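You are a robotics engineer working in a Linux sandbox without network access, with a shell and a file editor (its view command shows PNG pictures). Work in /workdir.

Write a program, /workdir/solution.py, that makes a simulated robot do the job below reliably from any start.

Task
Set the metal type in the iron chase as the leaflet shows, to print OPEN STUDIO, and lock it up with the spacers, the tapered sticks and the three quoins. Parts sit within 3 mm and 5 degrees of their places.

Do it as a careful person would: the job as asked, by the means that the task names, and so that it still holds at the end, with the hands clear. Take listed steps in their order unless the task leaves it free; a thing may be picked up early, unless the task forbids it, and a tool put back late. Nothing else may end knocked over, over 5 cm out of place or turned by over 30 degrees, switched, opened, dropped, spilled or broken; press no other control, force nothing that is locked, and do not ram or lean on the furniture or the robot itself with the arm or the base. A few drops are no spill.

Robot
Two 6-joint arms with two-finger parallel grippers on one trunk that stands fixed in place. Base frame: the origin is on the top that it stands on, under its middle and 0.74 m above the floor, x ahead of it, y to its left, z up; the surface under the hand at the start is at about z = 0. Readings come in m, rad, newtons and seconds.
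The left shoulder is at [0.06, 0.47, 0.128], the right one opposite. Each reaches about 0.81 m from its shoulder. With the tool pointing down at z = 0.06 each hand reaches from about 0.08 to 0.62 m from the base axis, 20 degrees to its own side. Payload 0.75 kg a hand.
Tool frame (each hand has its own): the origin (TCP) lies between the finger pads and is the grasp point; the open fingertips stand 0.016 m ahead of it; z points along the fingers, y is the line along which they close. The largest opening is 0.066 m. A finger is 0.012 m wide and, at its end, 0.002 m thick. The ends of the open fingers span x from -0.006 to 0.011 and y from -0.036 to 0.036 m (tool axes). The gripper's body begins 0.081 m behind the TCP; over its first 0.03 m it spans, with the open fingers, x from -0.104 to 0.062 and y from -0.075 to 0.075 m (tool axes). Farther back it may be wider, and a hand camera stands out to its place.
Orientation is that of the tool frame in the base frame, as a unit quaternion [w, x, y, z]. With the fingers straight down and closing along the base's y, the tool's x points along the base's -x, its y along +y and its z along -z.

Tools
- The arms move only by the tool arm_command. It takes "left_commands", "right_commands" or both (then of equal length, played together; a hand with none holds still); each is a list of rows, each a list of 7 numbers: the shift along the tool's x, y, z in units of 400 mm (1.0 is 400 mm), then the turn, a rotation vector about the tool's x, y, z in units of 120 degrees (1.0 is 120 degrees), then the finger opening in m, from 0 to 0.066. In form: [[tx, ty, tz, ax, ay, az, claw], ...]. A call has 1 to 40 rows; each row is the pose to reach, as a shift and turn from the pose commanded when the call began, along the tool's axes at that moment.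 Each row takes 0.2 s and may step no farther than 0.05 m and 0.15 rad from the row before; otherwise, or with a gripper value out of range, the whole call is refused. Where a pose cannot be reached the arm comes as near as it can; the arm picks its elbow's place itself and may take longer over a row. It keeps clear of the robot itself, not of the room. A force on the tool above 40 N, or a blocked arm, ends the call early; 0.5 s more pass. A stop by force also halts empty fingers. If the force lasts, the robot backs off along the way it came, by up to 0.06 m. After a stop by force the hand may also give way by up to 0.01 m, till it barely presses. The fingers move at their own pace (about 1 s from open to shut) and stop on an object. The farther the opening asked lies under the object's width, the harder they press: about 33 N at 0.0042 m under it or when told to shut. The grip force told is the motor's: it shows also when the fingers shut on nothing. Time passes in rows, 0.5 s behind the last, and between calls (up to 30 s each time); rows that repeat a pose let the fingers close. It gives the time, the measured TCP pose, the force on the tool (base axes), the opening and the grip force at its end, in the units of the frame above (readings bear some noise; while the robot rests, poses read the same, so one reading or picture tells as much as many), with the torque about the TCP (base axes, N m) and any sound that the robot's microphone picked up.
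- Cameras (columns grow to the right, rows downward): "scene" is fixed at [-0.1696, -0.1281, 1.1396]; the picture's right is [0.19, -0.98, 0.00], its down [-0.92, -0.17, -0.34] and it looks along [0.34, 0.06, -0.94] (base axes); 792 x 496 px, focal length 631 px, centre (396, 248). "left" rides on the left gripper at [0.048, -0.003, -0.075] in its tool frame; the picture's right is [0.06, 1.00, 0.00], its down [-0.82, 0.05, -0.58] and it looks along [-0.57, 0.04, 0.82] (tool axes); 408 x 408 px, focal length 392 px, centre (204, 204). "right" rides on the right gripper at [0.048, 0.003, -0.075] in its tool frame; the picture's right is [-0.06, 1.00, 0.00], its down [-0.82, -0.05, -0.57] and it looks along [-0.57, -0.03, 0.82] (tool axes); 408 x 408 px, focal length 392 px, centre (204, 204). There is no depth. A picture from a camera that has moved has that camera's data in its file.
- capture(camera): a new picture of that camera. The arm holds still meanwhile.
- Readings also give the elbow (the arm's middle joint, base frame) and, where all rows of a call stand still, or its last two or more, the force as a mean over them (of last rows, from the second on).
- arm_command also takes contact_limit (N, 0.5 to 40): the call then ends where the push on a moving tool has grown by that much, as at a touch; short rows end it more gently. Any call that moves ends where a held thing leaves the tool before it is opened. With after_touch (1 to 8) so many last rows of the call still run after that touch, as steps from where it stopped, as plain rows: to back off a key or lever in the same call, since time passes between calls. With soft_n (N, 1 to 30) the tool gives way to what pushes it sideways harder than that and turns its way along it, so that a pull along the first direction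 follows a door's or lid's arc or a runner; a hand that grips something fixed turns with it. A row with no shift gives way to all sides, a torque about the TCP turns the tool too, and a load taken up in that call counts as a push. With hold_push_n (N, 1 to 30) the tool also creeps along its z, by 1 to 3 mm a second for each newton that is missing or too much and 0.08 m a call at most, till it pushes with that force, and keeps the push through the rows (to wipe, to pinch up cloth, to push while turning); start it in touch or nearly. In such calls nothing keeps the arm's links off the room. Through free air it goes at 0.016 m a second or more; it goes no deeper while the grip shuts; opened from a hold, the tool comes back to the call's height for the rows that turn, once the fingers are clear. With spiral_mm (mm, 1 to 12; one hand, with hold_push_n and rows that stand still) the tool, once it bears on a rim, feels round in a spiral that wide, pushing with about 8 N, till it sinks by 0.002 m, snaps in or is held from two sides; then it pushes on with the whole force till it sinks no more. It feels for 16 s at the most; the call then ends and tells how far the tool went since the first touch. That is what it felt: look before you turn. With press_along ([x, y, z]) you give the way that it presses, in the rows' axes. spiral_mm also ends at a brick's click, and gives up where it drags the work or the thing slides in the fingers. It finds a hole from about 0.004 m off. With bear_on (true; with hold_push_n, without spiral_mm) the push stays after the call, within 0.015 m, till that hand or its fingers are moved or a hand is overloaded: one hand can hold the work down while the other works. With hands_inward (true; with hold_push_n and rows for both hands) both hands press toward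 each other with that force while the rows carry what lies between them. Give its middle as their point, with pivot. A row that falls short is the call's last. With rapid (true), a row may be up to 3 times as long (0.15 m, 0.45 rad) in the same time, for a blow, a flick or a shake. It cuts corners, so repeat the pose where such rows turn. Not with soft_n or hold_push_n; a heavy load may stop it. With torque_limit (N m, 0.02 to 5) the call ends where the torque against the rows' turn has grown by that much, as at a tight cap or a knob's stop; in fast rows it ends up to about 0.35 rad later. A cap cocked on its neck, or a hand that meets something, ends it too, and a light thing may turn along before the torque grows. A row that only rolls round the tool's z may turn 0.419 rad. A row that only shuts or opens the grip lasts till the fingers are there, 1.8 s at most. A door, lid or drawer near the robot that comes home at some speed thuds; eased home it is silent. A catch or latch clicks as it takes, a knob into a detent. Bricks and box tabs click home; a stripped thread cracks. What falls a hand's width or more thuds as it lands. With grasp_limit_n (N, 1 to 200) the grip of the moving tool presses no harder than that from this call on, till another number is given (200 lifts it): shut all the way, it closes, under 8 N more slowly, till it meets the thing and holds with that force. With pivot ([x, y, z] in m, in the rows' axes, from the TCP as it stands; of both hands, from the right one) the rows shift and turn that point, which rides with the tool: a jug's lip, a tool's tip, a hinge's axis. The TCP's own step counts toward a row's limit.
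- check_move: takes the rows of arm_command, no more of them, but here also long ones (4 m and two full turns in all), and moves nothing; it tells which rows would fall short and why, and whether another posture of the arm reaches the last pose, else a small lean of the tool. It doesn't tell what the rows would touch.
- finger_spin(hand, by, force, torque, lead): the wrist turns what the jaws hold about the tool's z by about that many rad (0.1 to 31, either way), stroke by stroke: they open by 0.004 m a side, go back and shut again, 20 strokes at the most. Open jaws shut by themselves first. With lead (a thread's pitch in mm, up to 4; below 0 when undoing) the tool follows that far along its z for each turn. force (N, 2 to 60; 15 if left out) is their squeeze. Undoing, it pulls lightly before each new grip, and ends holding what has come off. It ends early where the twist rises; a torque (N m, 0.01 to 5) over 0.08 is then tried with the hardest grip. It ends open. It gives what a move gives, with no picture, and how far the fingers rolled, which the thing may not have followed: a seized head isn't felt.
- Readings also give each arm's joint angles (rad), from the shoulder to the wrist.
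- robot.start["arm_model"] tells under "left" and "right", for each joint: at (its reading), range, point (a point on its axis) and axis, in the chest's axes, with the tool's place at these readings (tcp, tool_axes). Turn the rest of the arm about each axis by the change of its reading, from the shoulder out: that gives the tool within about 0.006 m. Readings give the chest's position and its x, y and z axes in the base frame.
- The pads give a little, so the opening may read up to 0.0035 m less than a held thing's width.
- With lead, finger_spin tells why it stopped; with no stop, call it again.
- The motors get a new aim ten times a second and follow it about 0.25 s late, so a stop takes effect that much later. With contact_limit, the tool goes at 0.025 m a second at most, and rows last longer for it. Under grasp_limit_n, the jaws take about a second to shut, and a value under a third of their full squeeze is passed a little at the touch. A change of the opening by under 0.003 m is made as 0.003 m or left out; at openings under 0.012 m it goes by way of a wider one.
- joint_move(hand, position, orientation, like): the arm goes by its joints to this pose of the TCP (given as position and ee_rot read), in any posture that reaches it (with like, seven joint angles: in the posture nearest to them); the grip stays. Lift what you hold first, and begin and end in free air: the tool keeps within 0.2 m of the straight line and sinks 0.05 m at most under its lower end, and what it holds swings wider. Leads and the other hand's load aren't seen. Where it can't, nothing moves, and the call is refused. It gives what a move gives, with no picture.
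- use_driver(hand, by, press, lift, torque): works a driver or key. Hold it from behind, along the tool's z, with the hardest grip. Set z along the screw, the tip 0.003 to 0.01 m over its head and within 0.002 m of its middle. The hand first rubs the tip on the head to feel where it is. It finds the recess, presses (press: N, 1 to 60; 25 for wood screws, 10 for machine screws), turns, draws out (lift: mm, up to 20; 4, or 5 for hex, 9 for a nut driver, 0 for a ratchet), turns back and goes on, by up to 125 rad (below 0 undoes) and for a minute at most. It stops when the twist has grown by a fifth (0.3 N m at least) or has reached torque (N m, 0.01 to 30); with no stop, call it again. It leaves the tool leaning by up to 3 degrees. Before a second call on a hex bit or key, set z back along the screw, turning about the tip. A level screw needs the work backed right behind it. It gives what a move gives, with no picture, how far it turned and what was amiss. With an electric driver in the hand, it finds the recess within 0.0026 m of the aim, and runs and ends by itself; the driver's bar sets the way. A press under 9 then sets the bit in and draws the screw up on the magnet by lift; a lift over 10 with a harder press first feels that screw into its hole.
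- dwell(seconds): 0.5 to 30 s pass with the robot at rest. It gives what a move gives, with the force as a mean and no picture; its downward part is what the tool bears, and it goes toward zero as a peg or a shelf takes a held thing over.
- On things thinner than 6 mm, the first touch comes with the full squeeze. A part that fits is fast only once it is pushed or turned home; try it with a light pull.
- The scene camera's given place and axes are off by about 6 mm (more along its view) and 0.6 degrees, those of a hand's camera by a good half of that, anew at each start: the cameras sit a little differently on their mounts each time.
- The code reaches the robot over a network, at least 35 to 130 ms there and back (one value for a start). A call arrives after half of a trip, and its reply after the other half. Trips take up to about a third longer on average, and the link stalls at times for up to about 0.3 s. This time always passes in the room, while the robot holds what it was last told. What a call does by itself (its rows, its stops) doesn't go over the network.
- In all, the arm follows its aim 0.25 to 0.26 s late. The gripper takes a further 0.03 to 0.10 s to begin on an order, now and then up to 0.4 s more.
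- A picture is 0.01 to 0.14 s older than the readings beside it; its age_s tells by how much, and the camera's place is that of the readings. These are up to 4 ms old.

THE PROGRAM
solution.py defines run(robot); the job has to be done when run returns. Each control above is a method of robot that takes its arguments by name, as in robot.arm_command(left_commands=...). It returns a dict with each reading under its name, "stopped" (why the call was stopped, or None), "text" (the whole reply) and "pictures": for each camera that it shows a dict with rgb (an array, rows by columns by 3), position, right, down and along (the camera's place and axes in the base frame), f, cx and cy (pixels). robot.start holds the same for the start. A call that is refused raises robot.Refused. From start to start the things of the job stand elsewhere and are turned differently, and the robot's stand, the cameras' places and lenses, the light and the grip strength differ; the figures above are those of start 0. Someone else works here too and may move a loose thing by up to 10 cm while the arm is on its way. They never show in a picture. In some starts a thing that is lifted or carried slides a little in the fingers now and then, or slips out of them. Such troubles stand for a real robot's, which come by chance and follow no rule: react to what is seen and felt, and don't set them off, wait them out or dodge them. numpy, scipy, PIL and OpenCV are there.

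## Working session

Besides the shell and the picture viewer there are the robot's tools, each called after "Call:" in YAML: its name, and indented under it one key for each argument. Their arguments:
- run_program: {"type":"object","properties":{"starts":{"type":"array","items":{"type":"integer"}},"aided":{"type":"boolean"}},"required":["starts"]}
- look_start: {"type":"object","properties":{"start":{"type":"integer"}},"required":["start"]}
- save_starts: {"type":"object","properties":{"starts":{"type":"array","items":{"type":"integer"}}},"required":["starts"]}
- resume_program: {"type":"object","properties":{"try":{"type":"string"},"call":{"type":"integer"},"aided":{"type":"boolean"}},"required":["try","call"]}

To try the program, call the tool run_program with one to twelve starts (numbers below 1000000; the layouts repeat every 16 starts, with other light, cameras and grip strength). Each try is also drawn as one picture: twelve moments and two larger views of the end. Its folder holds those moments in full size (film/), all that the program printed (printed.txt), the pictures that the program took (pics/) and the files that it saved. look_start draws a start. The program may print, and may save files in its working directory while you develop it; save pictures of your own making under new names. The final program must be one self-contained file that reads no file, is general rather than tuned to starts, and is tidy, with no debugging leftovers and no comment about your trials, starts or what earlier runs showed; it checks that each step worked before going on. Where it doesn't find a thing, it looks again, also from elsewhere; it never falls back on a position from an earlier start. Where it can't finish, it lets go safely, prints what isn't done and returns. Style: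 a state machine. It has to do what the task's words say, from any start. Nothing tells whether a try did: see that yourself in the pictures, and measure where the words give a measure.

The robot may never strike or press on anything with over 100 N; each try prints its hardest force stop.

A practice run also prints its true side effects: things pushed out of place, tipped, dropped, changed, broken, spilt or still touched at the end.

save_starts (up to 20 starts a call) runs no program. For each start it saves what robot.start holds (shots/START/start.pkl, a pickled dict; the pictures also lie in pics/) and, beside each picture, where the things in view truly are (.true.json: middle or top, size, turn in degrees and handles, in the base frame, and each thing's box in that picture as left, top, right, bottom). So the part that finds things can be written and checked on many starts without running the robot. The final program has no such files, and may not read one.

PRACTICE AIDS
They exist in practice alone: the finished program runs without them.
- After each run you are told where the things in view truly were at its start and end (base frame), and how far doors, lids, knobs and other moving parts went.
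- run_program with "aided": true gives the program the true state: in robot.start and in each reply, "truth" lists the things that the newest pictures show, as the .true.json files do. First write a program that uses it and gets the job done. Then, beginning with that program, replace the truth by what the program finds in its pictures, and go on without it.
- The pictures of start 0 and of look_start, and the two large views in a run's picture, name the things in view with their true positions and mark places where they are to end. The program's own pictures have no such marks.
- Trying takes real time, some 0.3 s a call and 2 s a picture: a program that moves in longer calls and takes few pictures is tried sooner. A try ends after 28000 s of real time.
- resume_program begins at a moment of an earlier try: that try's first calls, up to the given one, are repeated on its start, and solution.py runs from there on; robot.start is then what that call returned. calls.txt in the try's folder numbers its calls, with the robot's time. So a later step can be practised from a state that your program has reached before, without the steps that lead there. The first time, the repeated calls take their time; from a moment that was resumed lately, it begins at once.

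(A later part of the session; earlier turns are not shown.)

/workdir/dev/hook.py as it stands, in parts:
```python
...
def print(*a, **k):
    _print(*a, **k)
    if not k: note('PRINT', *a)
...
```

View /workdir/view/a.png

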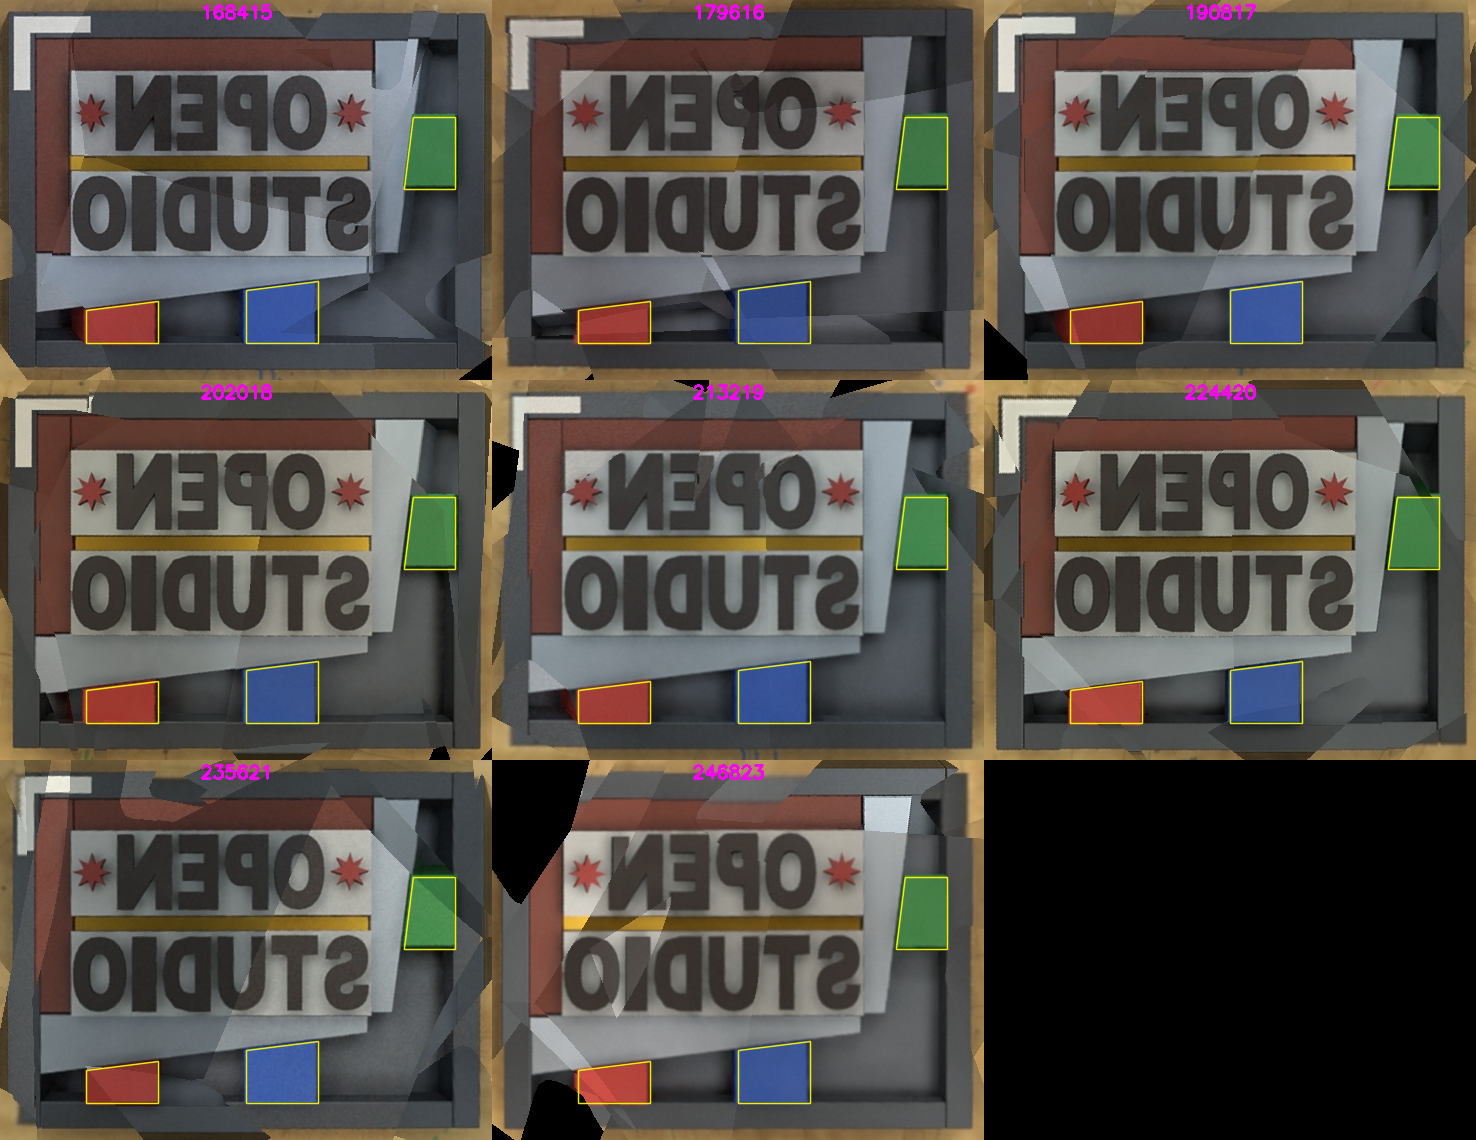

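```bash
cd /workdir; for r in runs/048_start* runs/050_start*; do cmp -s solution.py $r/solution.py || echo "differs: $r"; done; python3 -m py_compile solution.py && wc -l solution.py; grep -nE "note\(|truth|pickle|open\(|debug" solution.py; grep -n "^import\|^from" solution.py; echo slips: $(cat runs/048_*/printed.txt runs/050_*/printed.txt | grep -c "held thing left") in $(grep -l "held thing left" runs/048_*/printed.txt runs/050_*/printed.txt | wc -l) tries; python3 - <<'EOF'
import cv2,glob,numpy as np
ims=[]
for r in sorted(glob.glob('/workdir/runs/048_start*')+glob.glob('/workdir/runs/050_start*')):
    f=sorted(glob.glob(r+'/film/*.png'))[-1]; im=cv2.resize(cv2.imread(f),(320,200),interpolation=cv2.INTER_AREA)
    cv2.putText(im,r.split('start')[-1],(5,192),0,0.55,(255,0,255),2); ims.append(im)
cv2.imwrite('/workdir/view/b.png',np.vstack([np.hstack(ims[k:k+4]) for k in range(0,16,4)]))
EOF
```

```text
2565 solution.py
8:import itertools
9:from dataclasses import dataclass, field, replace
10:from functools import cached_property
12:import cv2
13:import numpy as np
14:from scipy.ndimage import maximum_filter1d
15:from scipy.spatial import ConvexHull
16:from scipy.spatial.transform import Rotation
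slips: 11 in 7 tries
```

View /workdir/view/b.png

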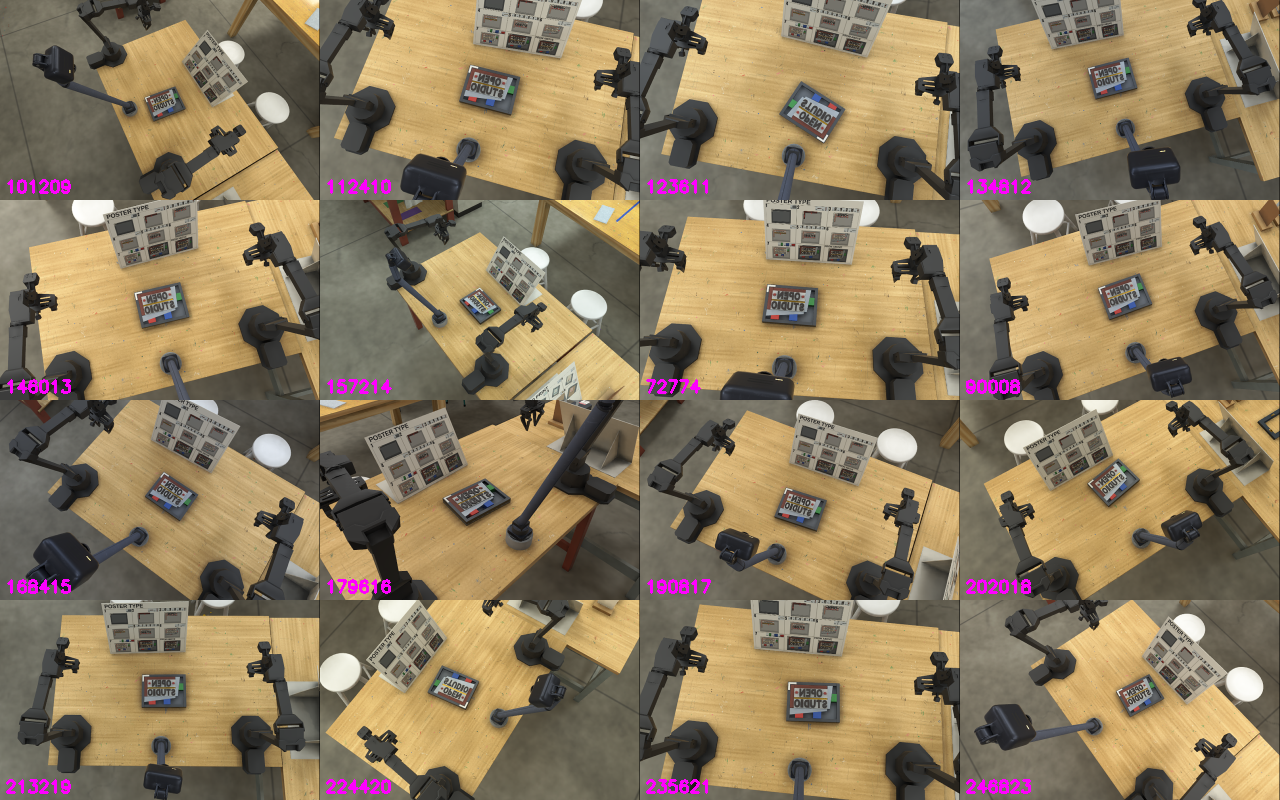

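```bash
cd /workdir && cmp solution.py solution_final2.py && echo identical && python3 -c "import ast;ast.parse(open('solution.py').read());print('parses')" && wc -l solution.py && grep -nE "truth|open\(|pickle|imwrite|imread|np\.load|np\.save" solution.py | head
```

```text
identical
parses
2565 solution.py
```

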